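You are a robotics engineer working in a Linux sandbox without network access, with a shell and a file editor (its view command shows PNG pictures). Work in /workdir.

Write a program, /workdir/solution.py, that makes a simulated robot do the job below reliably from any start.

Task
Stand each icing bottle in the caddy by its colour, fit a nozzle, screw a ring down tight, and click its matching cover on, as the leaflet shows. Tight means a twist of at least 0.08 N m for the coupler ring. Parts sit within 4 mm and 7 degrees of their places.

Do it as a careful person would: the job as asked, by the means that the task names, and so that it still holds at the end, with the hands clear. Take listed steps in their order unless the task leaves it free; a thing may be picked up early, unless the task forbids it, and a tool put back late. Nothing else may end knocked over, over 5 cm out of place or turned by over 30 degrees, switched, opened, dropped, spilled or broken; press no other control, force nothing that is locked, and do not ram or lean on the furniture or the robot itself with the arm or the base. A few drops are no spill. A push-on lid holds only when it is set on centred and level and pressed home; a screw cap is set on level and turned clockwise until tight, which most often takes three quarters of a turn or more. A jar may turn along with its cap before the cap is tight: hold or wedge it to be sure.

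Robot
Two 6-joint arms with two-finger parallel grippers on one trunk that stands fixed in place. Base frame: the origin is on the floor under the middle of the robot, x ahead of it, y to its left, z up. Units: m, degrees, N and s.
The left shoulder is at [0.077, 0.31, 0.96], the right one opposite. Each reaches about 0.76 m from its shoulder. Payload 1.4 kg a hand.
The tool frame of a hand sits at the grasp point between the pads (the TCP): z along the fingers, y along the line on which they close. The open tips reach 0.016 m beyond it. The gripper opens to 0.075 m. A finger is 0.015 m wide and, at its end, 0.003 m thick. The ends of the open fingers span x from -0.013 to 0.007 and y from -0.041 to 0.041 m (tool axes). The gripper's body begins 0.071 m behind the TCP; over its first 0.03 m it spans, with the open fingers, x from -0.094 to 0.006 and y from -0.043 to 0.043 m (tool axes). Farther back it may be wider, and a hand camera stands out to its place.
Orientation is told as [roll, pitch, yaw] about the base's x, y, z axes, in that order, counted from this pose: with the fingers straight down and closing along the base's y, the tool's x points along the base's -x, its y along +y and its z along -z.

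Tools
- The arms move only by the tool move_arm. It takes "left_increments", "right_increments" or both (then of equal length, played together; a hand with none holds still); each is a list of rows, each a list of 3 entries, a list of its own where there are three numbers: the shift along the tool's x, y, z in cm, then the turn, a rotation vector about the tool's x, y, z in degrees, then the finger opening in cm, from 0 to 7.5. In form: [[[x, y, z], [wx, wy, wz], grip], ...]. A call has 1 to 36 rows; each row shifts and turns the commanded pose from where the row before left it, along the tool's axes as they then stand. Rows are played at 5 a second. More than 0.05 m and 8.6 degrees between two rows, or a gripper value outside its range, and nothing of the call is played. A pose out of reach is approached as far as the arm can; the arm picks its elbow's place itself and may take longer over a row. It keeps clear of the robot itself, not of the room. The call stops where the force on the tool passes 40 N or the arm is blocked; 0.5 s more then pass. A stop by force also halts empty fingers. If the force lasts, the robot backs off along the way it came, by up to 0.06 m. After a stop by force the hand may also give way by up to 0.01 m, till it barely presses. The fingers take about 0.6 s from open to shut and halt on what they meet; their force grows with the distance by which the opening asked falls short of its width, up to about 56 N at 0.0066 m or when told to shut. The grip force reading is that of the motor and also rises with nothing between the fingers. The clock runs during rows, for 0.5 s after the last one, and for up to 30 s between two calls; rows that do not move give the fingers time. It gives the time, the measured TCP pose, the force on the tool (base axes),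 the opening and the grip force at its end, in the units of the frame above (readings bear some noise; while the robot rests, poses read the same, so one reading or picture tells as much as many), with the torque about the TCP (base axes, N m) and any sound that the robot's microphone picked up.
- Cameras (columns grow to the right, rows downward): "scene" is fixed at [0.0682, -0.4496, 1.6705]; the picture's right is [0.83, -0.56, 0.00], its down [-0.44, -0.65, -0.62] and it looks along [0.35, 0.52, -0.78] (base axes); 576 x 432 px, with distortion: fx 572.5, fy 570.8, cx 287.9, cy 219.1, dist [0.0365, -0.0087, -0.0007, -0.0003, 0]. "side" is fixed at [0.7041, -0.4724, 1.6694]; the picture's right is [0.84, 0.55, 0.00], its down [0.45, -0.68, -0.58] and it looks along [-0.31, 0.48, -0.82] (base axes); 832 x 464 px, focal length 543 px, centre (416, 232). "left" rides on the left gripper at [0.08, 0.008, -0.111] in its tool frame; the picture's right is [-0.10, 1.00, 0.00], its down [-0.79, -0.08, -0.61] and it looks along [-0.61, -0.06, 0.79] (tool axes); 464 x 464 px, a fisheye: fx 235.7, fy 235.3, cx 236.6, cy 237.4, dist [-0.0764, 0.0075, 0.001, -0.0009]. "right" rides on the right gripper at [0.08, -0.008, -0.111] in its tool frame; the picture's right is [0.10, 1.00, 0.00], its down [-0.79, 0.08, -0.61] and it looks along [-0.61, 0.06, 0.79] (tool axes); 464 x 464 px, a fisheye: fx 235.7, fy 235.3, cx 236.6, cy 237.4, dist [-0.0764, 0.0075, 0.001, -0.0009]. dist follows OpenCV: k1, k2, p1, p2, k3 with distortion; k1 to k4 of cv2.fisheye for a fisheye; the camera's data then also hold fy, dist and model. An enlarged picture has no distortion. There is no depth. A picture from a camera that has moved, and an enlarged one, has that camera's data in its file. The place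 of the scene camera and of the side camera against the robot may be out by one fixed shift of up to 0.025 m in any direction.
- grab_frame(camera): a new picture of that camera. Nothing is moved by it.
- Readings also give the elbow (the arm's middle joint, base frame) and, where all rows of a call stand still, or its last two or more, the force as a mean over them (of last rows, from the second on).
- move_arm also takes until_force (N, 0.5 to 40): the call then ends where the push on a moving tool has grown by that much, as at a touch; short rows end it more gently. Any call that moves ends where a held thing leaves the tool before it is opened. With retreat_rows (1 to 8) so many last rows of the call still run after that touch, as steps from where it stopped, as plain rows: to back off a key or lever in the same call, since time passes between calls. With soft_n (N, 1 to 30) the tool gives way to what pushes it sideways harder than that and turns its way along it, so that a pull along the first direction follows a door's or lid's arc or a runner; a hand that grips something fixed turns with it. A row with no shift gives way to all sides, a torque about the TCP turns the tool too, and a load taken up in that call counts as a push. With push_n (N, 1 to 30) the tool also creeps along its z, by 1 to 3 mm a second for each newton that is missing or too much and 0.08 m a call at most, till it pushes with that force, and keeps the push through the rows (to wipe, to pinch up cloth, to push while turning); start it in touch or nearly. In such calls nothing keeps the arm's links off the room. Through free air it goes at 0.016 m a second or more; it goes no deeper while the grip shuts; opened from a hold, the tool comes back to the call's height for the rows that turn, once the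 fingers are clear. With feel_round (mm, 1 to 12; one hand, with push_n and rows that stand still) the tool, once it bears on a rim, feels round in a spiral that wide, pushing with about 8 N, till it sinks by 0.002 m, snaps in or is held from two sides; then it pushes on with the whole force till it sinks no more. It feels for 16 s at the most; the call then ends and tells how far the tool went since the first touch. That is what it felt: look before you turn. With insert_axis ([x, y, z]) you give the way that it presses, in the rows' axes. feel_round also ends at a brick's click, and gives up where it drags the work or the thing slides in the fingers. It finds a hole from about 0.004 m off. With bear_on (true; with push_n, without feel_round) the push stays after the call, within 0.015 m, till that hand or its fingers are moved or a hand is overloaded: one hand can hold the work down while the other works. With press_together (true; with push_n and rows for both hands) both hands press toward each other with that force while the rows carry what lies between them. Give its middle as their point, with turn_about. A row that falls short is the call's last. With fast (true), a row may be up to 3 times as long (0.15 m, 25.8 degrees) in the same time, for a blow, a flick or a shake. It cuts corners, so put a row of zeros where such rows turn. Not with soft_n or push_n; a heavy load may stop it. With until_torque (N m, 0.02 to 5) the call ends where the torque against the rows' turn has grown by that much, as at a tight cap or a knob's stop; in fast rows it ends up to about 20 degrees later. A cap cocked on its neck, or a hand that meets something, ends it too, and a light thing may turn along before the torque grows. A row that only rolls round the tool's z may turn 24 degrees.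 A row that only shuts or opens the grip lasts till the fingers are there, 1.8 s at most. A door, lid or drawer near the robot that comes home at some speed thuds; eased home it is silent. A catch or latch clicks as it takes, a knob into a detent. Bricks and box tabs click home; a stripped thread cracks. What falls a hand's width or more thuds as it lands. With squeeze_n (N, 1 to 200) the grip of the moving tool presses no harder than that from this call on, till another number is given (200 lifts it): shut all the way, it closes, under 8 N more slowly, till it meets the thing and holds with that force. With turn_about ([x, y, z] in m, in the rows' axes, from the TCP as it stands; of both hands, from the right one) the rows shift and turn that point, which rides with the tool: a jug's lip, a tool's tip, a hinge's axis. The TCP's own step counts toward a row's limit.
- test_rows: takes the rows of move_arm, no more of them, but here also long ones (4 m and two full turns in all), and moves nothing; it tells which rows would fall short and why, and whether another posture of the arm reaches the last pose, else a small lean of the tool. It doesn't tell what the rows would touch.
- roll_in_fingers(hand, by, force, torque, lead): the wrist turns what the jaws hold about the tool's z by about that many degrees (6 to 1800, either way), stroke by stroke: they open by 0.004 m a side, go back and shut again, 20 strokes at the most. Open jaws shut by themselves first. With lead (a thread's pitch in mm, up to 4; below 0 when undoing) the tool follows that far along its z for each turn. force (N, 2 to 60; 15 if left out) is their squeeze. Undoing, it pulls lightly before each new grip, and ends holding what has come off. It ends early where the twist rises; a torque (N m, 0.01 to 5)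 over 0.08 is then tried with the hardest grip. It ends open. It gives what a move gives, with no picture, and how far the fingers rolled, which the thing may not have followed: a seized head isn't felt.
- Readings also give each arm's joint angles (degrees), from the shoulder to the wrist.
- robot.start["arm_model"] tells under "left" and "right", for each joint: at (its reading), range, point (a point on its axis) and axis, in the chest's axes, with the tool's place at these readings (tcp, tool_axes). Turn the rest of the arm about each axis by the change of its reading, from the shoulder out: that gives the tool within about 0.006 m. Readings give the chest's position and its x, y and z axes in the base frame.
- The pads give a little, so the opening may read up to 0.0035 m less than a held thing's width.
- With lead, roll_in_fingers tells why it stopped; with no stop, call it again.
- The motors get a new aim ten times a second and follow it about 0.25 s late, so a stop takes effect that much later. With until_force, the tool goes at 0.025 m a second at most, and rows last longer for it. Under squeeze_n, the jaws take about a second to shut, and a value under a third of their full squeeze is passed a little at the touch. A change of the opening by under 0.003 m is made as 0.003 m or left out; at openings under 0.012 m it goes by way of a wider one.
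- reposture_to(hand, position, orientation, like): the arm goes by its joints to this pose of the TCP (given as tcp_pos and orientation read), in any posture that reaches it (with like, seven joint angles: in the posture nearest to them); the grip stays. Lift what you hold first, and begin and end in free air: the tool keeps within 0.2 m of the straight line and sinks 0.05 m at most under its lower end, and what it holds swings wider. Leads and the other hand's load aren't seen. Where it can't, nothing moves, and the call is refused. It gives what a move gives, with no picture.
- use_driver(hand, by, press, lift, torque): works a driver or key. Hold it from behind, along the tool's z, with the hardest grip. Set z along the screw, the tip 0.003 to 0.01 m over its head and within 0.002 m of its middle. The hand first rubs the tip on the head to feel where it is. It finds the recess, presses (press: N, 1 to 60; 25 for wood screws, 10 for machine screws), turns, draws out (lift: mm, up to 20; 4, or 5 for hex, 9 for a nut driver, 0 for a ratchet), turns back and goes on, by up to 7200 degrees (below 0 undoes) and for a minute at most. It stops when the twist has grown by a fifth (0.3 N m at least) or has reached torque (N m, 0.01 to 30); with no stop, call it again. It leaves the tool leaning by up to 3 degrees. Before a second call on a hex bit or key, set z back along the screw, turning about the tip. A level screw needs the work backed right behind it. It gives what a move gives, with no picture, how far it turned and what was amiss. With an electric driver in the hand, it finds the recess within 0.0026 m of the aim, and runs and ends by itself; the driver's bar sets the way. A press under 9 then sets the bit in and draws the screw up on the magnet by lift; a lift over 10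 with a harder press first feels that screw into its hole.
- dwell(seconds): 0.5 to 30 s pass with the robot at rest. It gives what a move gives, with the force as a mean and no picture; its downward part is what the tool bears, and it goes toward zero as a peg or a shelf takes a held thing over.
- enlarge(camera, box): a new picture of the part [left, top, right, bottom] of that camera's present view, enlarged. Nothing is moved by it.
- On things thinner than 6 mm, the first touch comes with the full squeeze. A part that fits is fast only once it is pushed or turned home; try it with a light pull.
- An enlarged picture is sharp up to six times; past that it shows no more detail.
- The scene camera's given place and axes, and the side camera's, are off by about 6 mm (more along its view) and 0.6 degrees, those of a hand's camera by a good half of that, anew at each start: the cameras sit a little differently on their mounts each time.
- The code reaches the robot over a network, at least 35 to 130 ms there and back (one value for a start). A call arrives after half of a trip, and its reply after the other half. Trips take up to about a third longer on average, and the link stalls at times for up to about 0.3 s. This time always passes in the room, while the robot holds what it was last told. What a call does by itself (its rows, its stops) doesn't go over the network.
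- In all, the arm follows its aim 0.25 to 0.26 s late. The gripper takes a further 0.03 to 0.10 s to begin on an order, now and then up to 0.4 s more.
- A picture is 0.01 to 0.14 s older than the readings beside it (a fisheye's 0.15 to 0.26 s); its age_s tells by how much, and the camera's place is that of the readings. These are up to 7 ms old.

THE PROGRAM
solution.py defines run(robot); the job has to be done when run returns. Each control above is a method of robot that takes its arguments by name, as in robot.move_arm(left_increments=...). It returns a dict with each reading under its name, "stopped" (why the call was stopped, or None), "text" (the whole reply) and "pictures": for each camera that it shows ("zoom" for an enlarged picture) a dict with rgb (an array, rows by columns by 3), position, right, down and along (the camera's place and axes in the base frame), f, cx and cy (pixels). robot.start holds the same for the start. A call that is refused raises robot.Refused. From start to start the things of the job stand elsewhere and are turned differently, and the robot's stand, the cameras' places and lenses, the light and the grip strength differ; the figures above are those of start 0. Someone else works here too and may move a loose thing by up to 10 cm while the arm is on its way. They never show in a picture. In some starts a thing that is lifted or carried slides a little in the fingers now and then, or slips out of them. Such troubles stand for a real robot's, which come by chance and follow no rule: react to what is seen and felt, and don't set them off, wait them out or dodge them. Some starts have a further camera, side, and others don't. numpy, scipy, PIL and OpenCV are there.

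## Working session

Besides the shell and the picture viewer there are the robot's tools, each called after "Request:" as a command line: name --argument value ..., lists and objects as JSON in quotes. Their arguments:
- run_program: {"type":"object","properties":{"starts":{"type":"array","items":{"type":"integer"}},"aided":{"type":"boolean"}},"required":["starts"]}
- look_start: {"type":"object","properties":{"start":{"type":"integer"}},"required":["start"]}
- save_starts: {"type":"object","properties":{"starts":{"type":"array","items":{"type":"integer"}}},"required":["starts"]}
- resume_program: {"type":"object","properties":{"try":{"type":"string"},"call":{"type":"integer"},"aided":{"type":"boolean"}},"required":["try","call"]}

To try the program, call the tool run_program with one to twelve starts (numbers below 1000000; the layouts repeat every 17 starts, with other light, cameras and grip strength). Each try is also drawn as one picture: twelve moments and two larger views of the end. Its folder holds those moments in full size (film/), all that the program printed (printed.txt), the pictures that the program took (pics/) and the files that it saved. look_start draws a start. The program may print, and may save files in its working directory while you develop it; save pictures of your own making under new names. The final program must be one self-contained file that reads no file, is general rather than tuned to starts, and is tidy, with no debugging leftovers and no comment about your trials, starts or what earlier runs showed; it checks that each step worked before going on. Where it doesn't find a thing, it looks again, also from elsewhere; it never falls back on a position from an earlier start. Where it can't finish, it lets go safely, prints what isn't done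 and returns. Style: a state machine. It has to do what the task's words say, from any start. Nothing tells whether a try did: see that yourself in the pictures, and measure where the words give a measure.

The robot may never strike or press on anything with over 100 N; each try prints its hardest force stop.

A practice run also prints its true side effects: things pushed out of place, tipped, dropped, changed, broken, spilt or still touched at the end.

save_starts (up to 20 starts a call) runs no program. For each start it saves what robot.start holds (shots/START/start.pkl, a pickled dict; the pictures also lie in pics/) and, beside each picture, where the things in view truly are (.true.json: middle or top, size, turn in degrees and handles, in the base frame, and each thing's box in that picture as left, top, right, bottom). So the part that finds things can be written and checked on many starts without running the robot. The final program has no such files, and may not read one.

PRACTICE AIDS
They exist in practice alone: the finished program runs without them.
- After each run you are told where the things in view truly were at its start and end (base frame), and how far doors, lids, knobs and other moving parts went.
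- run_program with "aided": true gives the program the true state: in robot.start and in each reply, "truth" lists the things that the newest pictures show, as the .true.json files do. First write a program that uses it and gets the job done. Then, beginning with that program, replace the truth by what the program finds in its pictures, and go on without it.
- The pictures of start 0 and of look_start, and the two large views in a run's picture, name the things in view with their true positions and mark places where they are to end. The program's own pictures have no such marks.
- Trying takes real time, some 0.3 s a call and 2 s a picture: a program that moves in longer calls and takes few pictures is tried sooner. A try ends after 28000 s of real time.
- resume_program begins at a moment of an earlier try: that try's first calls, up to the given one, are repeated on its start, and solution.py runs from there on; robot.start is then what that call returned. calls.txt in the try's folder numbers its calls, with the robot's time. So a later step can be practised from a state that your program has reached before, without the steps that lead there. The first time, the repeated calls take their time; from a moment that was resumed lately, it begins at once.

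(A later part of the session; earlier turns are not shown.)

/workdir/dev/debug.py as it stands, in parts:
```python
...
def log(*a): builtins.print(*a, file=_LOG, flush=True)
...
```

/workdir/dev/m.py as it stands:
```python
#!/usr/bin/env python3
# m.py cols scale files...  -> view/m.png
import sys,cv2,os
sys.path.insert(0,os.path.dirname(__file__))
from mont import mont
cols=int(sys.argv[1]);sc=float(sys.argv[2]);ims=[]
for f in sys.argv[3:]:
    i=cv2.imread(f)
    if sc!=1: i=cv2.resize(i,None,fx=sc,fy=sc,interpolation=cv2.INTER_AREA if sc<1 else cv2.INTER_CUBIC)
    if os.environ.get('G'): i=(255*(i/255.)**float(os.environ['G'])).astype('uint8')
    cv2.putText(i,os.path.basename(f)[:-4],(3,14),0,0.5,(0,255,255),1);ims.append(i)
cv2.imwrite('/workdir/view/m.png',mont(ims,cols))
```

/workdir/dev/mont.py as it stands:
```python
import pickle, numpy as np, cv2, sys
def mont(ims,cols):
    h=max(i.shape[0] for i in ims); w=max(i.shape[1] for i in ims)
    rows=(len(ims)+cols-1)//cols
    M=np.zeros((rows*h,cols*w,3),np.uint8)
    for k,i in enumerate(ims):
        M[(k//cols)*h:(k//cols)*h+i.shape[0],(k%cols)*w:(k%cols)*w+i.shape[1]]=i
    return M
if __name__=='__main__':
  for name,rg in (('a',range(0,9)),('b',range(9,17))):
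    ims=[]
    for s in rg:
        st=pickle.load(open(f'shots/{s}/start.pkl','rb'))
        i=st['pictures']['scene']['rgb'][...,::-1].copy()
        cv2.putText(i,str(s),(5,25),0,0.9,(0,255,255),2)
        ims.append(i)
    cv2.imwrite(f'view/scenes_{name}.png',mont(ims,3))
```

Request:
run_program --starts '[1,6,13,0]' --aided true

```text
start 1: the program crashed; ended at 79 s after 50 calls; force stops 0; side effects: ib bottle is still touched; picture: runs/017_start1/film.png
truly, at the start (base frame, m): bottle caddy middle [0.421, 0.087, 0.754], turned -91.0 degrees; pink icing bottle middle [0.246, 0.415, 0.787], turned 135.0 degrees; piping nozzle middle [0.27, -0.102, 0.76], turned -102.0 degrees; yellow icing bottle middle [0.312, 0.24, 0.787], turned 68.0 degrees; piping nozzle middle [0.32, -0.113, 0.76], turned -102.0 degrees; green icing bottle middle [0.209, 0.348, 0.787], turned 68.0 degrees; piping nozzle middle [0.37, -0.123, 0.76], turned -102.0 degrees; blue icing bottle middle [0.379, 0.396, 0.787], turned -51.0 degrees; piping nozzle middle [0.42, -0.134, 0.76], turned -102.0 degrees; coupler ring middle [0.26, -0.151, 0.752], turned -102.0 degrees; pink nozzle cover middle [0.349, -0.221, 0.754], turned -102.0 degrees; coupler ring middle [0.309, -0.161, 0.752], turned -102.0 degrees; yellow nozzle cover middle [0.249, -0.199, 0.754], turned -102.0 degrees; coupler ring middle [0.359, -0.172, 0.752], turned -102.0 degrees; green nozzle cover middle [0.398, -0.232, 0.754], turned -102.0 degrees; coupler ring middle [0.409, -0.183, 0.752], turned -102.0 degrees
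truly, at the end (base frame, m): bottle caddy middle [0.421, 0.087, 0.754], turned -91.0 degrees; pink icing bottle middle [0.423, 0.189, 0.827], turned 85.0 degrees; piping nozzle middle [0.27, -0.102, 0.76], turned -102.0 degrees; yellow icing bottle middle [0.312, 0.24, 0.787], turned 68.0 degrees; piping nozzle middle [0.32, -0.113, 0.76], turned -102.0 degrees; green icing bottle middle [0.209, 0.348, 0.787], turned 68.0 degrees; piping nozzle middle [0.37, -0.123, 0.76], turned -102.0 degrees; blue icing bottle middle [0.379, 0.396, 0.787], turned -51.0 degrees; piping nozzle middle [0.42, -0.134, 0.76], turned -102.0 degrees; coupler ring middle [0.26, -0.151, 0.752], turned -102.0 degrees; pink nozzle cover middle [0.349, -0.221, 0.754], turned -102.0 degrees; coupler ring middle [0.309, -0.161, 0.752], turned -102.0 degrees; yellow nozzle cover middle [0.249, -0.199, 0.754], turned -102.0 degrees; coupler ring middle [0.359, -0.172, 0.752], turned -102.0 degrees; green nozzle cover middle [0.398, -0.232, 0.754], turned -102.0 degrees; coupler ring middle [0.409, -0.183, 0.752], turned -102.0 degrees
Traceback (most recent call last):
  File "solution.py", line 1858, in run
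    Job(robot).run()
    ~~~~~~~~~~~~~~^^
  File "solution.py", line 1439, in run
    state = state()
  File "solution.py", line 1928, in state
    try: return inner(self)
                ~~~~~^^^^^^
  File "solution.py", line 1683, in lower
    for stop in [entry + 3 * MM] + [16 * MM] * (entry > 30 * MM) + [-1 * MM]:
                                   ~~~~~~~~~~^~~~~~~~~~~~~~~~~~~
TypeError: can't multiply sequence by non-int of type 'numpy.bool'

start 6: the program crashed; ended at 76 s after 47 calls; force stops 0; side effects: ib bottle is still touched; picture: runs/017_start6/film.png
truly, at the start (base frame, m): bottle caddy middle [0.612, -0.049, 0.754], turned -85.0 degrees; pink icing bottle middle [0.445, 0.134, 0.787], turned -55.0 degrees; piping nozzle middle [0.413, -0.244, 0.76], turned -92.0 degrees; yellow icing bottle middle [0.515, 0.173, 0.787], turned 25.0 degrees; piping nozzle middle [0.464, -0.247, 0.76], turned -92.0 degrees; green icing bottle middle [0.419, -0.029, 0.787], turned -94.0 degrees; piping nozzle middle [0.515, -0.249, 0.76], turned -92.0 degrees; blue icing bottle middle [0.623, 0.228, 0.787], turned -109.0 degrees; piping nozzle middle [0.566, -0.251, 0.76], turned -92.0 degrees; coupler ring middle [0.411, -0.294, 0.752], turned -92.0 degrees; pink nozzle cover middle [0.511, -0.348, 0.754], turned -92.0 degrees; coupler ring middle [0.462, -0.296, 0.752], turned -92.0 degrees; yellow nozzle cover middle [0.409, -0.344, 0.754], turned -92.0 degrees; coupler ring middle [0.513, -0.299, 0.752], turned -92.0 degrees; green nozzle cover middle [0.562, -0.351, 0.754], turned -92.0 degrees; coupler ring middle [0.564, -0.301, 0.752], turned -92.0 degrees
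truly, at the end (base frame, m): bottle caddy middle [0.612, -0.049, 0.754], turned -85.0 degrees; pink icing bottle middle [0.604, 0.048, 0.826], turned -56.0 degrees; piping nozzle middle [0.413, -0.244, 0.76], turned -92.0 degrees; yellow icing bottle middle [0.515, 0.173, 0.787], turned 25.0 degrees; piping nozzle middle [0.464, -0.247, 0.76], turned -92.0 degrees; green icing bottle middle [0.419, -0.029, 0.787], turned -94.0 degrees; piping nozzle middle [0.515, -0.249, 0.76], turned -92.0 degrees; blue icing bottle middle [0.623, 0.228, 0.787], turned -109.0 degrees; piping nozzle middle [0.566, -0.251, 0.76], turned -92.0 degrees; coupler ring middle [0.411, -0.294, 0.752], turned -92.0 degrees; pink nozzle cover middle [0.511, -0.348, 0.754], turned -92.0 degrees; coupler ring middle [0.462, -0.296, 0.752], turned -92.0 degrees; yellow nozzle cover middle [0.409, -0.344, 0.754], turned -92.0 degrees; coupler ring middle [0.513, -0.299, 0.752], turned -92.0 degrees; green nozzle cover middle [0.562, -0.351, 0.754], turned -92.0 degrees; coupler ring middle [0.564, -0.301, 0.752], turned -92.0 degrees
Traceback (most recent call last):
  File "solution.py", line 1858, in run
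    Job(robot).run()
    ~~~~~~~~~~~~~~^^
  File "solution.py", line 1439, in run
    state = state()
  File "solution.py", line 1928, in state
    try: return inner(self)
                ~~~~~^^^^^^
  File "solution.py", line 1683, in lower
    for stop in [entry + 3 * MM] + [16 * MM] * (entry > 30 * MM) + [-1 * MM]:
                                   ~~~~~~~~~~^~~~~~~~~~~~~~~~~~~
TypeError: can't multiply sequence by non-int of type 'numpy.bool'

start 13: the program crashed; ended at 71 s after 45 calls; force stops 0; side effects: ib bottle is still touched; picture: runs/017_start13/film.png
truly, at the start (base frame, m): bottle caddy middle [0.401, -0.05, 0.754], turned -79.0 degrees; pink icing bottle middle [0.318, 0.203, 0.787], turned -137.0 degrees; piping nozzle middle [0.33, -0.274, 0.76], turned -94.0 degrees; yellow icing bottle middle [0.43, 0.133, 0.787], turned -124.0 degrees; piping nozzle middle [0.381, -0.278, 0.76], turned -94.0 degrees; green icing bottle middle [0.288, 0.135, 0.787], turned -162.0 degrees; piping nozzle middle [0.432, -0.282, 0.76], turned -94.0 degrees; blue icing bottle middle [0.432, 0.292, 0.787], turned 21.0 degrees; piping nozzle middle [0.483, -0.285, 0.76], turned -94.0 degrees; coupler ring middle [0.327, -0.324, 0.752], turned -94.0 degrees; pink nozzle cover middle [0.425, -0.381, 0.754], turned -94.0 degrees; coupler ring middle [0.378, -0.328, 0.752], turned -94.0 degrees; yellow nozzle cover middle [0.323, -0.374, 0.754], turned -94.0 degrees; coupler ring middle [0.428, -0.332, 0.752], turned -94.0 degrees; green nozzle cover middle [0.476, -0.385, 0.754], turned -94.0 degrees; coupler ring middle [0.479, -0.335, 0.752], turned -94.0 degrees
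truly, at the end (base frame, m): bottle caddy middle [0.401, -0.05, 0.754], turned -79.0 degrees; pink icing bottle middle [0.38, 0.049, 0.828], turned -155.0 degrees; piping nozzle middle [0.33, -0.274, 0.76], turned -94.0 degrees; yellow icing bottle middle [0.43, 0.133, 0.787], turned -124.0 degrees; piping nozzle middle [0.381, -0.278, 0.76], turned -94.0 degrees; green icing bottle middle [0.288, 0.135, 0.787], turned -162.0 degrees; piping nozzle middle [0.432, -0.282, 0.76], turned -94.0 degrees; blue icing bottle middle [0.432, 0.292, 0.787], turned 21.0 degrees; piping nozzle middle [0.483, -0.285, 0.76], turned -94.0 degrees; coupler ring middle [0.327, -0.324, 0.752], turned -94.0 degrees; pink nozzle cover middle [0.425, -0.381, 0.754], turned -94.0 degrees; coupler ring middle [0.378, -0.328, 0.752], turned -94.0 degrees; yellow nozzle cover middle [0.323, -0.374, 0.754], turned -94.0 degrees; coupler ring middle [0.428, -0.332, 0.752], turned -94.0 degrees; green nozzle cover middle [0.476, -0.385, 0.754], turned -94.0 degrees; coupler ring middle [0.479, -0.335, 0.752], turned -94.0 degrees
Traceback (most recent call last):
  File "solution.py", line 1858, in run
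    Job(robot).run()
    ~~~~~~~~~~~~~~^^
  File "solution.py", line 1439, in run
    state = state()
  File "solution.py", line 1928, in state
    try: return inner(self)
                ~~~~~^^^^^^
  File "solution.py", line 1683, in lower
    for stop in [entry + 3 * MM] + [16 * MM] * (entry > 30 * MM) + [-1 * MM]:
                                   ~~~~~~~~~~^~~~~~~~~~~~~~~~~~~
TypeError: can't multiply sequence by non-int of type 'numpy.bool'

start 0: the program crashed; ended at 79 s after 57 calls; force stops 0; side effects: ib bottle is still touched; picture: runs/017_start0/film.png
truly, at the start (base frame, m): bottle caddy middle [0.505, 0.102, 0.754], turned 66.0 degrees; pink icing bottle middle [0.522, 0.415, 0.787], turned 156.0 degrees; piping nozzle middle [0.419, -0.138, 0.76], turned -91.0 degrees; yellow icing bottle middle [0.505, 0.334, 0.787], turned 104.0 degrees; piping nozzle middle [0.47, -0.138, 0.76], turned -91.0 degrees; green icing bottle middle [0.417, 0.399, 0.787], turned -15.0 degrees; piping nozzle middle [0.521, -0.139, 0.76], turned -91.0 degrees; blue icing bottle middle [0.554, 0.484, 0.787], turned -73.0 degrees; piping nozzle middle [0.572, -0.14, 0.76], turned -91.0 degrees; coupler ring middle [0.418, -0.188, 0.752], turned -91.0 degrees; pink nozzle cover middle [0.52, -0.239, 0.754], turned -91.0 degrees; coupler ring middle [0.469, -0.188, 0.752], turned -91.0 degrees; yellow nozzle cover middle [0.418, -0.238, 0.754], turned -91.0 degrees; coupler ring middle [0.52, -0.189, 0.752], turned -91.0 degrees; green nozzle cover middle [0.571, -0.24, 0.754], turned -91.0 degrees; coupler ring middle [0.571, -0.19, 0.752], turned -91.0 degrees
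truly, at the end (base frame, m): bottle caddy middle [0.505, 0.102, 0.754], turned 66.0 degrees; pink icing bottle middle [0.522, 0.415, 0.787], turned 156.0 degrees; piping nozzle middle [0.419, -0.138, 0.76], turned -91.0 degrees; yellow icing bottle middle [0.505, 0.334, 0.787], turned 104.0 degrees; piping nozzle middle [0.47, -0.138, 0.76], turned -91.0 degrees; green icing bottle middle [0.417, 0.399, 0.787], turned -15.0 degrees; piping nozzle middle [0.521, -0.139, 0.76], turned -91.0 degrees; blue icing bottle middle [0.544, 0.193, 0.831], turned -106.0 degrees; piping nozzle middle [0.572, -0.14, 0.76], turned -91.0 degrees; coupler ring middle [0.418, -0.188, 0.752], turned -91.0 degrees; pink nozzle cover middle [0.52, -0.239, 0.754], turned -91.0 degrees; coupler ring middle [0.469, -0.188, 0.752], turned -91.0 degrees; yellow nozzle cover middle [0.418, -0.238, 0.754], turned -91.0 degrees; coupler ring middle [0.52, -0.189, 0.752], turned -91.0 degrees; green nozzle cover middle [0.571, -0.24, 0.754], turned -91.0 degrees; coupler ring middle [0.571, -0.19, 0.752], turned -91.0 degrees
Traceback (most recent call last):
  File "solution.py", line 1858, in run
    Job(robot).run()
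    ~~~~~~~~~~~~~~^^
  File "solution.py", line 1439, in run
    state = state()
  File "solution.py", line 1928, in state
    try: return inner(self)
                ~~~~~^^^^^^
  File "solution.py", line 1683, in lower
    for stop in [entry + 3 * MM] + [16 * MM] * (entry > 30 * MM) + [-1 * MM]:
                                   ~~~~~~~~~~^~~~~~~~~~~~~~~~~~~
TypeError: can't multiply sequence by non-int of type 'numpy.bool'
```

```bash
cd /workdir; cat > dev/l.sh <<'E'
#!/bin/bash
# l.sh start [batch]: compact log
d=$(ls -d /workdir/runs/${2:-*}_start$1 | tail -1); cat $d/log.txt | sed "s/, /,/g; s/'//g; s/  */ /g" | cut -c1-${W:-190}
E
dev/l.sh 13 | awk '!/^ see/ || NR<34 || /MISS|\*/' | head -100; for s in 0 1 6; do echo S$s; dev/l.sh $s | grep -E '^==|PRINT|MISS'; done
```

```text
== survey real0 None 
#1 t1.4 r n4 [248.8,-459.8,960.4] F [-0.4,1.1,-2.6] T [-0.05,0.01,-0.03] o 74.9 0.2 lag [-1.1,0.2,0.4]
#2 t4.7 l n13 [298.9,329.5,949.4] F [3.3,0.9,3.0] T [-0.04,0.03,0.06] o 74.9 0.0 lag [-1.0,-0.6,-0.6]
 see#3 caddy q0.97 sh1.00 n134 d [-3.0,4.9,3.4] 0.6 own [410.9,-48.1,740.0] lean 0.0 ERR[10,2,0] 
 see#3 leaflet q0.93 sh0.90 n28 d [-0.6,0.4,0.5] 0.1 own [546.6,12.7,740.0] lean 0.0 
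 see#3 pink bottle q0.93 sh1.00 n69 d [-1.4,1.2,2.3] 0.3 own [323.2,202.9,740.2] lean 0.1 ERR[5,0,0] 
 see#3 green bottle q0.89 sh1.00 n65 d [-0.6,1.0,1.0] 0.2 own [294.6,135.2,740.1] lean 0.1 ERR[7,0,0] 
 see#3 blue bottle q0.86/0.86 sh1.00 n63 d [-1.6,-0.8,-0.6] 0.2 own [437.3,294.4,739.9] lean 0.0 ERR[5,2,0] 
 see#3 yellow bottle q0.83/0.83 sh1.00 n54 d [1.8,-1.6,-2.7] 0.2 own [438.8,133.8,739.6] lean 0.0 ERR[9,1,0] 
#4 t9.9 l n7 [377.7,179.7,960.0] F [-2.9,1.8,-1.7] T [0.01,0.03,-0.08] o 74.9 0.0 lag [-2.3,-0.2,-0.0]
 see#5 caddy q0.99 sh1.00 n152 d [-0.8,-6.5,2.6] 1.0 own [407.3,-48.0,740.0] lean 0.0 ERR[6,2,0] 
 see#5 leaflet q0.97 sh0.97 n39 d [-2.9,3.5,1.3] 0.3 own [542.3,13.2,740.1] lean 0.0 
 see#5 pink bottle q0.80/0.80 sh1.00 n71 d [0.3,-1.0,-1.2] 0.3 own [321.5,203.4,740.1] lean 0.1 ERR[3,0,0] 
 see#5 yellow bottle q0.87/0.91 sh1.00 n68 d [-1.0,0.5,0.8] 0.2 own [435.6,134.2,739.9] lean 0.0 ERR[6,1,0] 
 see#5 green bottle q0.85/0.85 sh1.00 n74 d [0.0,-0.4,-0.1] 0.1 own [292.4,135.5,740.1] lean 0.0 ERR[4,1,0] 
 see#5 blue bottle q0.94 sh1.00 n68 d [-0.9,0.2,0.5] 0.2 own [435.2,294.7,740.4] lean 0.0 ERR[3,3,0] 
#6 t13.4 l n12 [251.0,460.9,960.5] F [-0.3,-0.1,-0.3] T [0.07,0.02,0.08] o 74.9 0.0 lag [1.0,0.8,0.6]
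#7 t16.2 r n11 [329.5,-199.8,949.8] F [-0.2,0.4,-0.2] T [0.03,0.0,0.06] o 74.9 0.1 lag [-0.5,0.1,-0.3]
 see#8 caddy q0.34/0.34 sh1.00 n154 d [9.9,21.2,18.3] 3.6 own [407.2,-48.2,739.9] lean 0.0 MISSING
 see#8 leaflet q0.50/0.47 sh0.83 n30 d [19.6,13.8,40.5] 5.3 own [541.3,13.4,740.1] lean 0.0 MISSING
 see#8 pink bottle q0.37/0.39 sh1.00 n46 d [71.3,29.2,71.4] 10.1 own [321.6,203.2,740.0] lean 0.0 MISSING
 see#8 yellow bottle q0.73/0.73 sh1.00 n49 d [25.0,20.1,40.3] 5.1 own [436.3,134.3,739.8] lean 0.0 ERR[6,1,0] 
 see#8 green bottle q0.72/0.70 sh1.00 n50 d [-1.6,5.3,1.2] 1.3 own [290.3,135.7,740.3] lean 0.0 ERR[2,1,0] 
 see#8 caddy q0.91 sh1.00 n162 d [1.4,1.5,-1.9] 0.5 own [397.3,-52.2,740.0] lean 0.0 ERR[-4,-2,0] 
== choose real18 None 
== search real18 None 
#9 t21.2 r n10 [249.4,-459.4,960.0] F [-3.1,2.8,-2.9] T [-0.03,-0.05,-0.04] o 74.9 0.1 lag [-0.6,0.7,0.0]
#10 t23.7 l n9 [235.3,232.2,923.4] F [-0.6,0.0,-0.7] T [-0.02,0.06,0.0] o 74.9 0.1 lag [-2.7,-1.3,1.4]
 see#11 yellow bottle q0.79/0.79 sh0.72 n42 d [-0.4,-1.1,-2.4] 0.3 own [434.4,132.0,739.5] lean 0.1 ERR[4,-1,0] 
 see#11 green bottle q0.96 sh0.74 n49 d [-0.9,0.6,0.9] 0.2 own [290.4,135.4,740.3] lean 0.0 ERR[2,0,0] 
 see#11 pink bottle q0.87/0.81 sh1.00 n68 d [-1.4,0.6,2.0] 0.2 own [320.2,202.4,740.4] lean 0.1 ERR[2,-1,0] 
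== choose real23 None 
== search real23 None 
#12 t26.7 l n8 [250.6,460.9,959.6] F [-3.7,-3.6,-2.0] T [0.13,0.02,0.04] o 74.9 0.1 lag [0.7,0.9,-0.4]
#13 t28.7 r n7 [248.2,-408.4,922.8] F [1.6,-1.6,2.4] T [0.07,-0.01,0.05] o 74.9 0.0 lag [-0.3,0.9,0.8]
#16 t34.9 r n9 [372.4,-229.4,920.9] F [-3.7,-0.7,-0.9] T [0.04,0.08,-0.04] o 74.9 0.2 lag [-0.4,-0.4,-1.1]
== choose real41 None 
== search real41 None 
#19 t40.4 r n5 [300.8,-319.1,922.1] F [4.1,0.7,1.1] T [0.0,-0.04,0.01] o 74.9 0.0 lag [1.6,-0.6,0.2]
== choose real47 None 
== search real47 None 
#22 t43.5 r n5 [251.3,-411.4,922.2] F [-0.1,-0.4,0.5] T [-0.04,-0.04,0.04] o 74.9 0.1 lag [0.5,-1.5,0.3]
== choose real50 None 
== fetch real50 (bottle,pink) pink bottle (left,tilt,16.0,yaw,-21.3,np.float64(2.39)) 
#25 t46.7 r n6 [248.6,-459.9,959.7] F [-3.1,4.0,-2.6] T [-0.05,-0.03,-0.08] o 74.9 0.1 lag [-1.3,0.2,-0.4]
#26 t49.5 l n11 [301.9,204.0,913.6] F [0.9,-0.8,-0.2] T [0.0,0.03,-0.03] o 53.1 0.0 lag [-0.1,-1.5,1.6]
#28 t51.5 l n5 [301.0,204.7,849.9] F [-0.5,-1.0,1.9] T [-0.01,0.04,-0.01] o 53.1 0.1 lag [0.6,0.1,1.5]
#30 t52.9 l n2 [302.4,203.9,843.0] F [-0.8,1.2,2.4] T [-0.06,0.1,-0.06] o 53.1 0.1 lag [0.1,-0.2,1.1]
#31 t53.9 l n2 [304.4,203.4,834.7] F [-0.6,0.4,1.9] T [0.01,0.03,-0.01] o 53.1 0.1 lag [0.1,0.1,0.5]
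#32 t55.0 l n2 [306.3,202.9,825.8] F [-0.4,-0.7,3.2] T [0.0,0.05,-0.03] o 53.1 0.0 lag [-0.2,0.4,-0.7]
#33 t56.0 l n2 [308.5,202.0,819.0] F [-0.4,-0.2,2.4] T [-0.03,0.05,-0.02] o 53.1 0.1 lag [-0.0,0.3,0.3]
#34 t57.0 l n2 [310.9,200.3,811.1] F [-0.6,-0.3,2.7] T [-0.01,0.06,0.0] o 53.1 0.1 lag [0.3,-0.7,0.2]
#35 t58.0 l n2 [312.9,200.8,802.8] F [0.8,-0.8,2.2] T [0.04,0.07,0.04] o 53.1 0.1 lag [0.2,0.7,-0.4]
#36 t59.0 l n2 [314.8,199.2,794.9] F [-2.8,0.6,1.8] T [0.02,0.03,0.05] o 53.1 0.0 lag [0.0,-0.0,-0.6]
#38 t60.4 l n1 [316.0,199.2,793.4] F [0.0,0.8,2.5] T [0.02,0.05,0.01] o 53.1 0.1 lag [0.7,0.2,0.4]
#39 t61.2 l n1 [316.1,198.9,791.1] F [-0.5,0.2,2.4] T [0.02,0.04,0.0] o 53.1 0.1 lag [0.2,0.1,0.5]
#40 t63.4 l n2 {squeeze_n: 15} [315.2,198.6,790.3] F [0.3,0.3,0.2] T [0.0,-0.01,0.0] o 37.0 8.5 lag [-0.8,-0.3,-0.6]
#41 t64.8 l n4 [314.6,198.6,811.2] F [3.1,-0.7,-2.1] T [-0.01,-0.05,0.01] o 37.0 9.1 lag [-0.5,0.0,-1.1]
 see#42 pink bottle* q0.92 sh0.79 n192 d [3.2,-1.2,-0.2] 0.7 own [11.0,0.1,60.5] lean 0.6 ERR[0,-5,1] 
== carry real67 (bottle,pink) pink bottle 
#43 t68.2 l n12 [374.6,44.1,913.2] F [-2.6,2.8,-0.8] T [0.01,0.03,0.02] o 37.0 8.3 lag [-1.9,0.7,0.8]
 see#44 pink bottle* q0.96 sh0.78 n94 d [0.3,-0.4,-0.5] 0.2 own [10.9,0.1,60.7] lean 0.2 ERR[-4,-5,1] 
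 see#44 green bottle q0.69/0.56 sh1.00 n16 d [0.1,0.1,-0.0] 0.1 own [285.5,131.8,740.3] lean 0.1 MISSING
== lower real73 (bottle,pink) pink bottle (left,tilt,16.7,yaw,-39.0,np.float64(2.0)) 
#45 t71.3 l n8 [375.1,44.3,830.8] F [-1.4,-0.1,0.8] T [0.07,0.02,0.02] o 37.0 9.4 lag [-1.2,0.2,0.9]
S0
== survey real0 None 
== choose real14 None 
== search real14 None 
 see#11 blue cover q0.64/0.76 sh1.00 n42 d [47.7,-0.4,3.2] 0.4 own [471.7,-243.4,744.0] lean 0.0 MISSING
== choose real20 None 
== search real20 None 
 see#14 blue cover q0.32/0.32 sh1.00 n44 d [32.7,-1.1,0.8] 0.2 own [469.8,-242.1,744.0] lean 0.0 MISSING
== choose real26 None 
== search real26 None 
 see#17 blue cover q0.32/0.31 sh1.00 n44 d [32.8,-0.7,0.9] 0.2 own [470.0,-242.5,744.0] lean 0.0 MISSING
== choose real44 None 
== search real44 None 
 see#31 yellow bottle q0.56/0.58 sh1.00 n45 d [-0.2,0.9,-0.1] 0.2 own [506.3,331.6,740.3] lean 0.1 MISSING
== choose real61 None 
== search real61 None 
== choose real66 None 
== fetch real67 (bottle,blue) blue bottle (left,tilt,16.0,yaw,20.2,np.float64(2.39)) 
== carry real83 (bottle,blue) blue bottle 
== lower real88 (bottle,blue) blue bottle (left,tilt,16.7,yaw,-12.9,np.float64(2.0)) 
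S1
== survey real0 None 
== choose real19 None 
== search real19 None 
== choose real27 None 
== search real27 None 
 see#17 blue cover q0.73/0.73 sh1.00 n55 d [49.0,-10.0,2.2] 0.4 own [306.6,-207.6,744.0] lean 0.0 MISSING
== choose real39 None 
== search real39 None 
== choose real56 None 
== fetch real57 (bottle,pink) pink bottle (left,tilt,8.0,yaw,33.0,np.float64(2.31)) 
 see#32 green bottle q0.70/0.71 sh1.00 n66 d [0.2,0.4,-0.0] 0.3 own [207.1,350.8,740.1] lean 0.0 MISSING
== carry real74 (bottle,pink) pink bottle 
 see#49 yellow bottle q0.80/0.80 sh1.00 n61 d [-0.2,0.3,-0.1] 0.3 own [312.4,244.1,739.9] lean 0.1 MISSING
== lower real81 (bottle,pink) pink bottle (left,tilt,8.4,yaw,-16.6,np.float64(2.0)) 
S6
== survey real0 None 
== choose real18 None 
== search real18 None 
== choose real27 None 
== search real27 None 
 see#17 blue cover q0.78/0.78 sh1.00 n41 d [48.4,-1.9,3.0] 0.3 own [466.2,-347.4,744.0] lean 0.0 MISSING
== choose real39 None 
== search real39 None 
== choose real56 None 
== fetch real58 (bottle,pink) pink bottle (left,tilt,37.0,yaw,-22.9,np.float64(2.13)) 
== carry real76 (bottle,pink) pink bottle 
== lower real81 (bottle,pink) pink bottle (left,tilt,38.3,yaw,-24.5,np.float64(2.0)) 
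```

```bash
cd /workdir; dev/l.sh 13 | grep -E 'see#(14|15|17|18|21|24|27|29|37|44) '; python3 dev/m.py 4 0.85 runs/017_start13/dbg/{0015,0018,0021,0027,0029,0037,0042,0044}.jpg
```

```text
 see#14 caddy q0.89 sh0.61 n89 d [5.3,-14.1,-7.5] 1.5 own [395.6,-54.9,740.0] lean 0.0 ERR[-5,-5,0] 
 see#14 leaflet q0.72/1.00 sh0.60 n18 d [-1.7,-2.5,-0.1] 0.7 own [533.8,15.2,740.1] lean 0.0 
 see#15 ring q0.97 sh0.71 n74 d [0.4,0.1,-0.5] 0.2 own [368.0,-333.7,743.9] lean 0.0 ERR[-10,-6,0] 
 see#15 ring q0.97 sh0.88 n99 d [0.4,0.0,-0.7] 0.1 own [316.8,-329.0,743.9] lean 0.0 ERR[-10,-5,0] 
 see#15 ring q0.97 sh0.62 n58 d [-0.0,-0.1,0.1] 0.1 own [419.2,-338.5,744.0] lean 0.0 ERR[-9,-6,0] 
 see#15 pink cover q0.76/0.76 sh0.78 n38 d [-1.3,0.2,1.5] 0.2 own [414.2,-388.6,744.1] lean 0.0 ERR[-11,-8,0] 
 see#15 yellow cover q0.71/0.74 sh1.00 n58 d [-1.8,0.4,3.0] 0.1 own [311.7,-378.9,744.2] lean 0.0 ERR[-11,-5,0] 
 see#17 caddy q0.90 sh1.00 n168 d [-0.8,0.9,0.4] 0.3 own [395.9,-55.1,740.0] lean 0.0 ERR[-5,-5,0] 
 see#17 leaflet q0.85/0.87 sh1.00 n39 d [-2.2,-1.7,0.9] 0.2 own [532.4,14.1,740.2] lean 0.0 
 see#17 pink bottle q0.81/0.81 sh0.34 n16 d [-0.9,-0.8,0.4] 0.1 own [318.4,200.1,740.5] lean 0.0 ERR[0,-3,0] 
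 see#17 yellow bottle q0.80/0.80 sh0.86 n44 d [-1.0,0.5,0.1] 0.1 own [431.9,129.5,739.5] lean 0.1 ERR[2,-3,0] 
 see#17 green bottle q0.88 sh0.47 n25 d [0.1,0.1,0.2] 0.2 own [288.4,133.1,740.1] lean 0.1 ERR[0,-2,0] 
 see#18 caddy q0.82/0.83 sh0.41 n121 d [0.3,0.5,-0.2] 0.1 own [396.3,-55.0,739.9] lean 0.0 ERR[-5,-5,0] 
 see#18 leaflet q0.88/1.00 sh0.56 n41 d [0.8,-0.1,0.4] 0.2 own [535.1,13.8,740.2] lean 0.0 
 see#18 ring q0.93 sh0.97 n105 d [-0.1,0.6,-1.6] 0.1 own [367.5,-333.5,743.7] lean 0.0 ERR[-11,-5,0] 
 see#18 ring q0.98 sh1.00 n99 d [0.5,-0.1,-0.7] 0.2 own [418.5,-338.4,743.8] lean 0.0 ERR[-10,-6,0] 
 see#18 ring q0.98 sh1.00 n89 d [0.3,-0.1,-0.4] 0.1 own [469.7,-343.3,744.0] lean 0.0 ERR[-9,-8,0] 
 see#18 nozzle q0.73/0.75 sh0.60 n55 d [-0.4,-0.0,1.1] 0.1 own [320.9,-278.4,744.2] lean 0.0 ERR[-9,-4,0] 
 see#18 nozzle q0.57/0.56 sh1.00 n82 d [-0.2,0.0,0.3] 0.2 own [423.7,-288.4,744.0] lean 0.0 ERR[-8,-6,0] 
 see#18 nozzle q0.56/0.56 sh1.00 n87 d [0.1,0.0,0.1] 0.4 own [372.4,-283.4,744.0] lean 0.1 ERR[-9,-5,0] 
 see#18 nozzle q0.58/0.59 sh1.00 n78 d [0.5,-0.5,-0.3] 0.2 own [475.1,-293.4,744.0] lean 0.0 ERR[-8,-8,0] 
 see#21 nozzle q0.51/0.53 sh1.00 n88 d [0.1,-0.3,0.4] 0.2 own [321.2,-278.7,744.2] lean 0.1 ERR[-9,-5,0] 
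 see#21 nozzle q0.74/0.71 sh1.00 n78 d [-0.7,-0.2,1.1] 0.1 own [423.8,-288.5,744.1] lean 0.0 ERR[-8,-7,0] 
 see#21 nozzle q0.62/0.62 sh1.00 n82 d [-0.2,-0.1,0.3] 0.1 own [372.5,-283.6,744.0] lean 0.1 ERR[-9,-6,0] 
 see#21 nozzle q0.60/0.63 sh1.00 n75 d [0.4,0.0,-0.6] 0.1 own [475.3,-293.5,743.8] lean 0.1 ERR[-8,-8,0] 
 see#21 ring q0.96 sh1.00 n104 d [-0.1,-0.1,-0.6] 0.3 own [367.7,-333.7,743.5] lean 0.1 ERR[-10,-6,0] 
 see#21 ring q0.95 sh1.00 n112 d [0.3,0.1,-1.2] 0.2 own [316.5,-328.8,743.8] lean 0.1 ERR[-11,-5,0] 
 see#21 ring q0.96 sh1.00 n95 d [0.1,-0.1,-0.2] 0.2 own [419.0,-338.6,743.5] lean 0.0 ERR[-9,-7,0] 
 see#21 ring q0.94 sh1.00 n87 d [0.4,-0.3,-0.4] 0.2 own [470.2,-343.5,743.6] lean 0.0 ERR[-9,-9,0] 
 see#21 pink cover q0.78/0.78 sh1.00 n49 d [-1.6,0.6,1.9] 0.1 own [413.5,-388.7,744.1] lean 0.0 ERR[-11,-8,0] 
 see#21 yellow cover q0.67/0.72 sh1.00 n57 d [-1.3,0.7,2.5] 0.1 own [311.3,-378.8,744.4] lean 0.0 ERR[-12,-5,0] 
 see#21 green cover q0.77/0.77 sh1.00 n44 d [-0.0,0.1,0.1] 0.1 own [464.7,-393.6,744.0] lean 0.0 ERR[-11,-9,0] 
 see#24 ring q0.96 sh0.89 n91 d [0.6,-0.1,-0.1] 0.1 own [368.0,-333.8,743.5] lean 0.1 ERR[-10,-6,0] 
 see#24 ring q0.97 sh0.95 n103 d [0.5,0.0,-0.8] 0.1 own [316.7,-328.9,743.7] lean 0.1 ERR[-10,-5,0] 
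 see#24 ring q0.97 sh0.87 n79 d [0.6,0.0,-0.5] 0.1 own [419.1,-338.7,743.6] lean 0.1 ERR[-9,-7,0] 
 see#24 ring q0.96 sh0.82 n69 d [0.5,0.0,-0.3] 0.3 own [470.3,-343.6,743.6] lean 0.1 ERR[-9,-9,0] 
 see#24 pink cover q0.77/0.84 sh0.63 n31 d [-1.4,0.1,1.5] 0.2 own [413.6,-388.8,744.1] lean 0.0 ERR[-11,-8,0] 
 see#24 yellow cover q0.68/0.67 sh1.00 n57 d [-1.5,0.1,2.8] 0.1 own [311.4,-378.9,744.5] lean 0.1 ERR[-12,-5,0] 
 see#24 blue cover q0.76/0.76 sh1.00 n51 d [-0.6,0.0,0.9] 0.2 own [362.4,-383.7,744.1] lean 0.0 
 see#27 caddy q0.97 sh0.97 n145 d [3.6,2.5,-0.9] 1.0 own [395.9,-55.5,739.8] lean 0.1 ERR[-5,-5,0] 
 see#27 pink bottle q0.88 sh1.00 n76 d [-0.9,-0.2,0.6] 0.1 own [316.4,199.0,740.6] lean 0.1 ERR[-2,-4,1] 
 see#27 yellow bottle q0.84/0.84 sh1.00 n63 d [-0.0,-0.9,-0.3] 0.3 own [428.7,127.2,740.3] lean 0.1 ERR[-1,-6,0] 
 see#27 green bottle q0.90 sh1.00 n77 d [-0.9,0.4,1.3] 0.1 own [285.9,131.7,740.2] lean 0.1 ERR[-2,-3,0] 
 see#27 blue bottle q0.86/0.86 sh1.00 n65 d [-0.4,-0.2,0.7] 0.0 own [432.1,287.4,740.6] lean 0.0 ERR[0,-5,1] 
 see#29 pink bottle q0.91 sh1.00 n251 d [-0.1,1.1,0.4] 0.2 own [316.1,198.9,740.8] lean 0.1 ERR[-2,-4,1] 
 see#29 yellow bottle q0.89 sh0.36 n62 d [0.2,0.6,0.2] 0.3 own [428.5,127.3,740.4] lean 0.1 ERR[-2,-6,0] 
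 see#29 green bottle q0.87/0.88 sh0.47 n111 d [-0.3,0.3,0.4] 0.1 own [285.8,131.7,740.3] lean 0.0 ERR[-2,-3,0] 
 see#37 pink bottle q0.86/0.86 sh1.00 n248 d [-0.6,-0.8,-1.7] 0.1 own [316.0,198.6,740.6] lean 0.1 ERR[-2,-4,1] 
 see#37 yellow bottle q0.98 sh0.32 n47 d [-0.6,-0.1,0.2] 0.1 own [428.3,127.2,740.5] lean 0.1 ERR[-2,-6,0] 
 see#37 green bottle q0.75/0.75 sh0.47 n108 d [0.0,0.1,-0.3] 0.2 own [285.7,131.7,740.2] lean 0.0 ERR[-2,-3,0] 
 see#44 pink bottle* q0.96 sh0.78 n94 d [0.3,-0.4,-0.5] 0.2 own [10.9,0.1,60.7] lean 0.2 ERR[-4,-5,1] 
 see#44 caddy q0.96 sh0.93 n168 d [-0.1,-0.1,0.7] 0.4 own [395.4,-55.1,739.8] lean 0.1 ERR[-6,-5,0] 
 see#44 leaflet q0.63/1.00 sh0.55 n27 d [-0.8,-0.2,-1.0] 0.3 own [530.8,7.7,740.3] lean 0.1 
 see#44 yellow bottle q0.93 sh1.00 n76 d [-0.3,0.5,-0.1] 0.1 own [428.2,127.4,740.4] lean 0.1 ERR[-2,-6,0] 
 see#44 green bottle q0.69/0.56 sh1.00 n16 d [0.1,0.1,-0.0] 0.1 own [285.5,131.8,740.3] lean 0.1 MISSING
```

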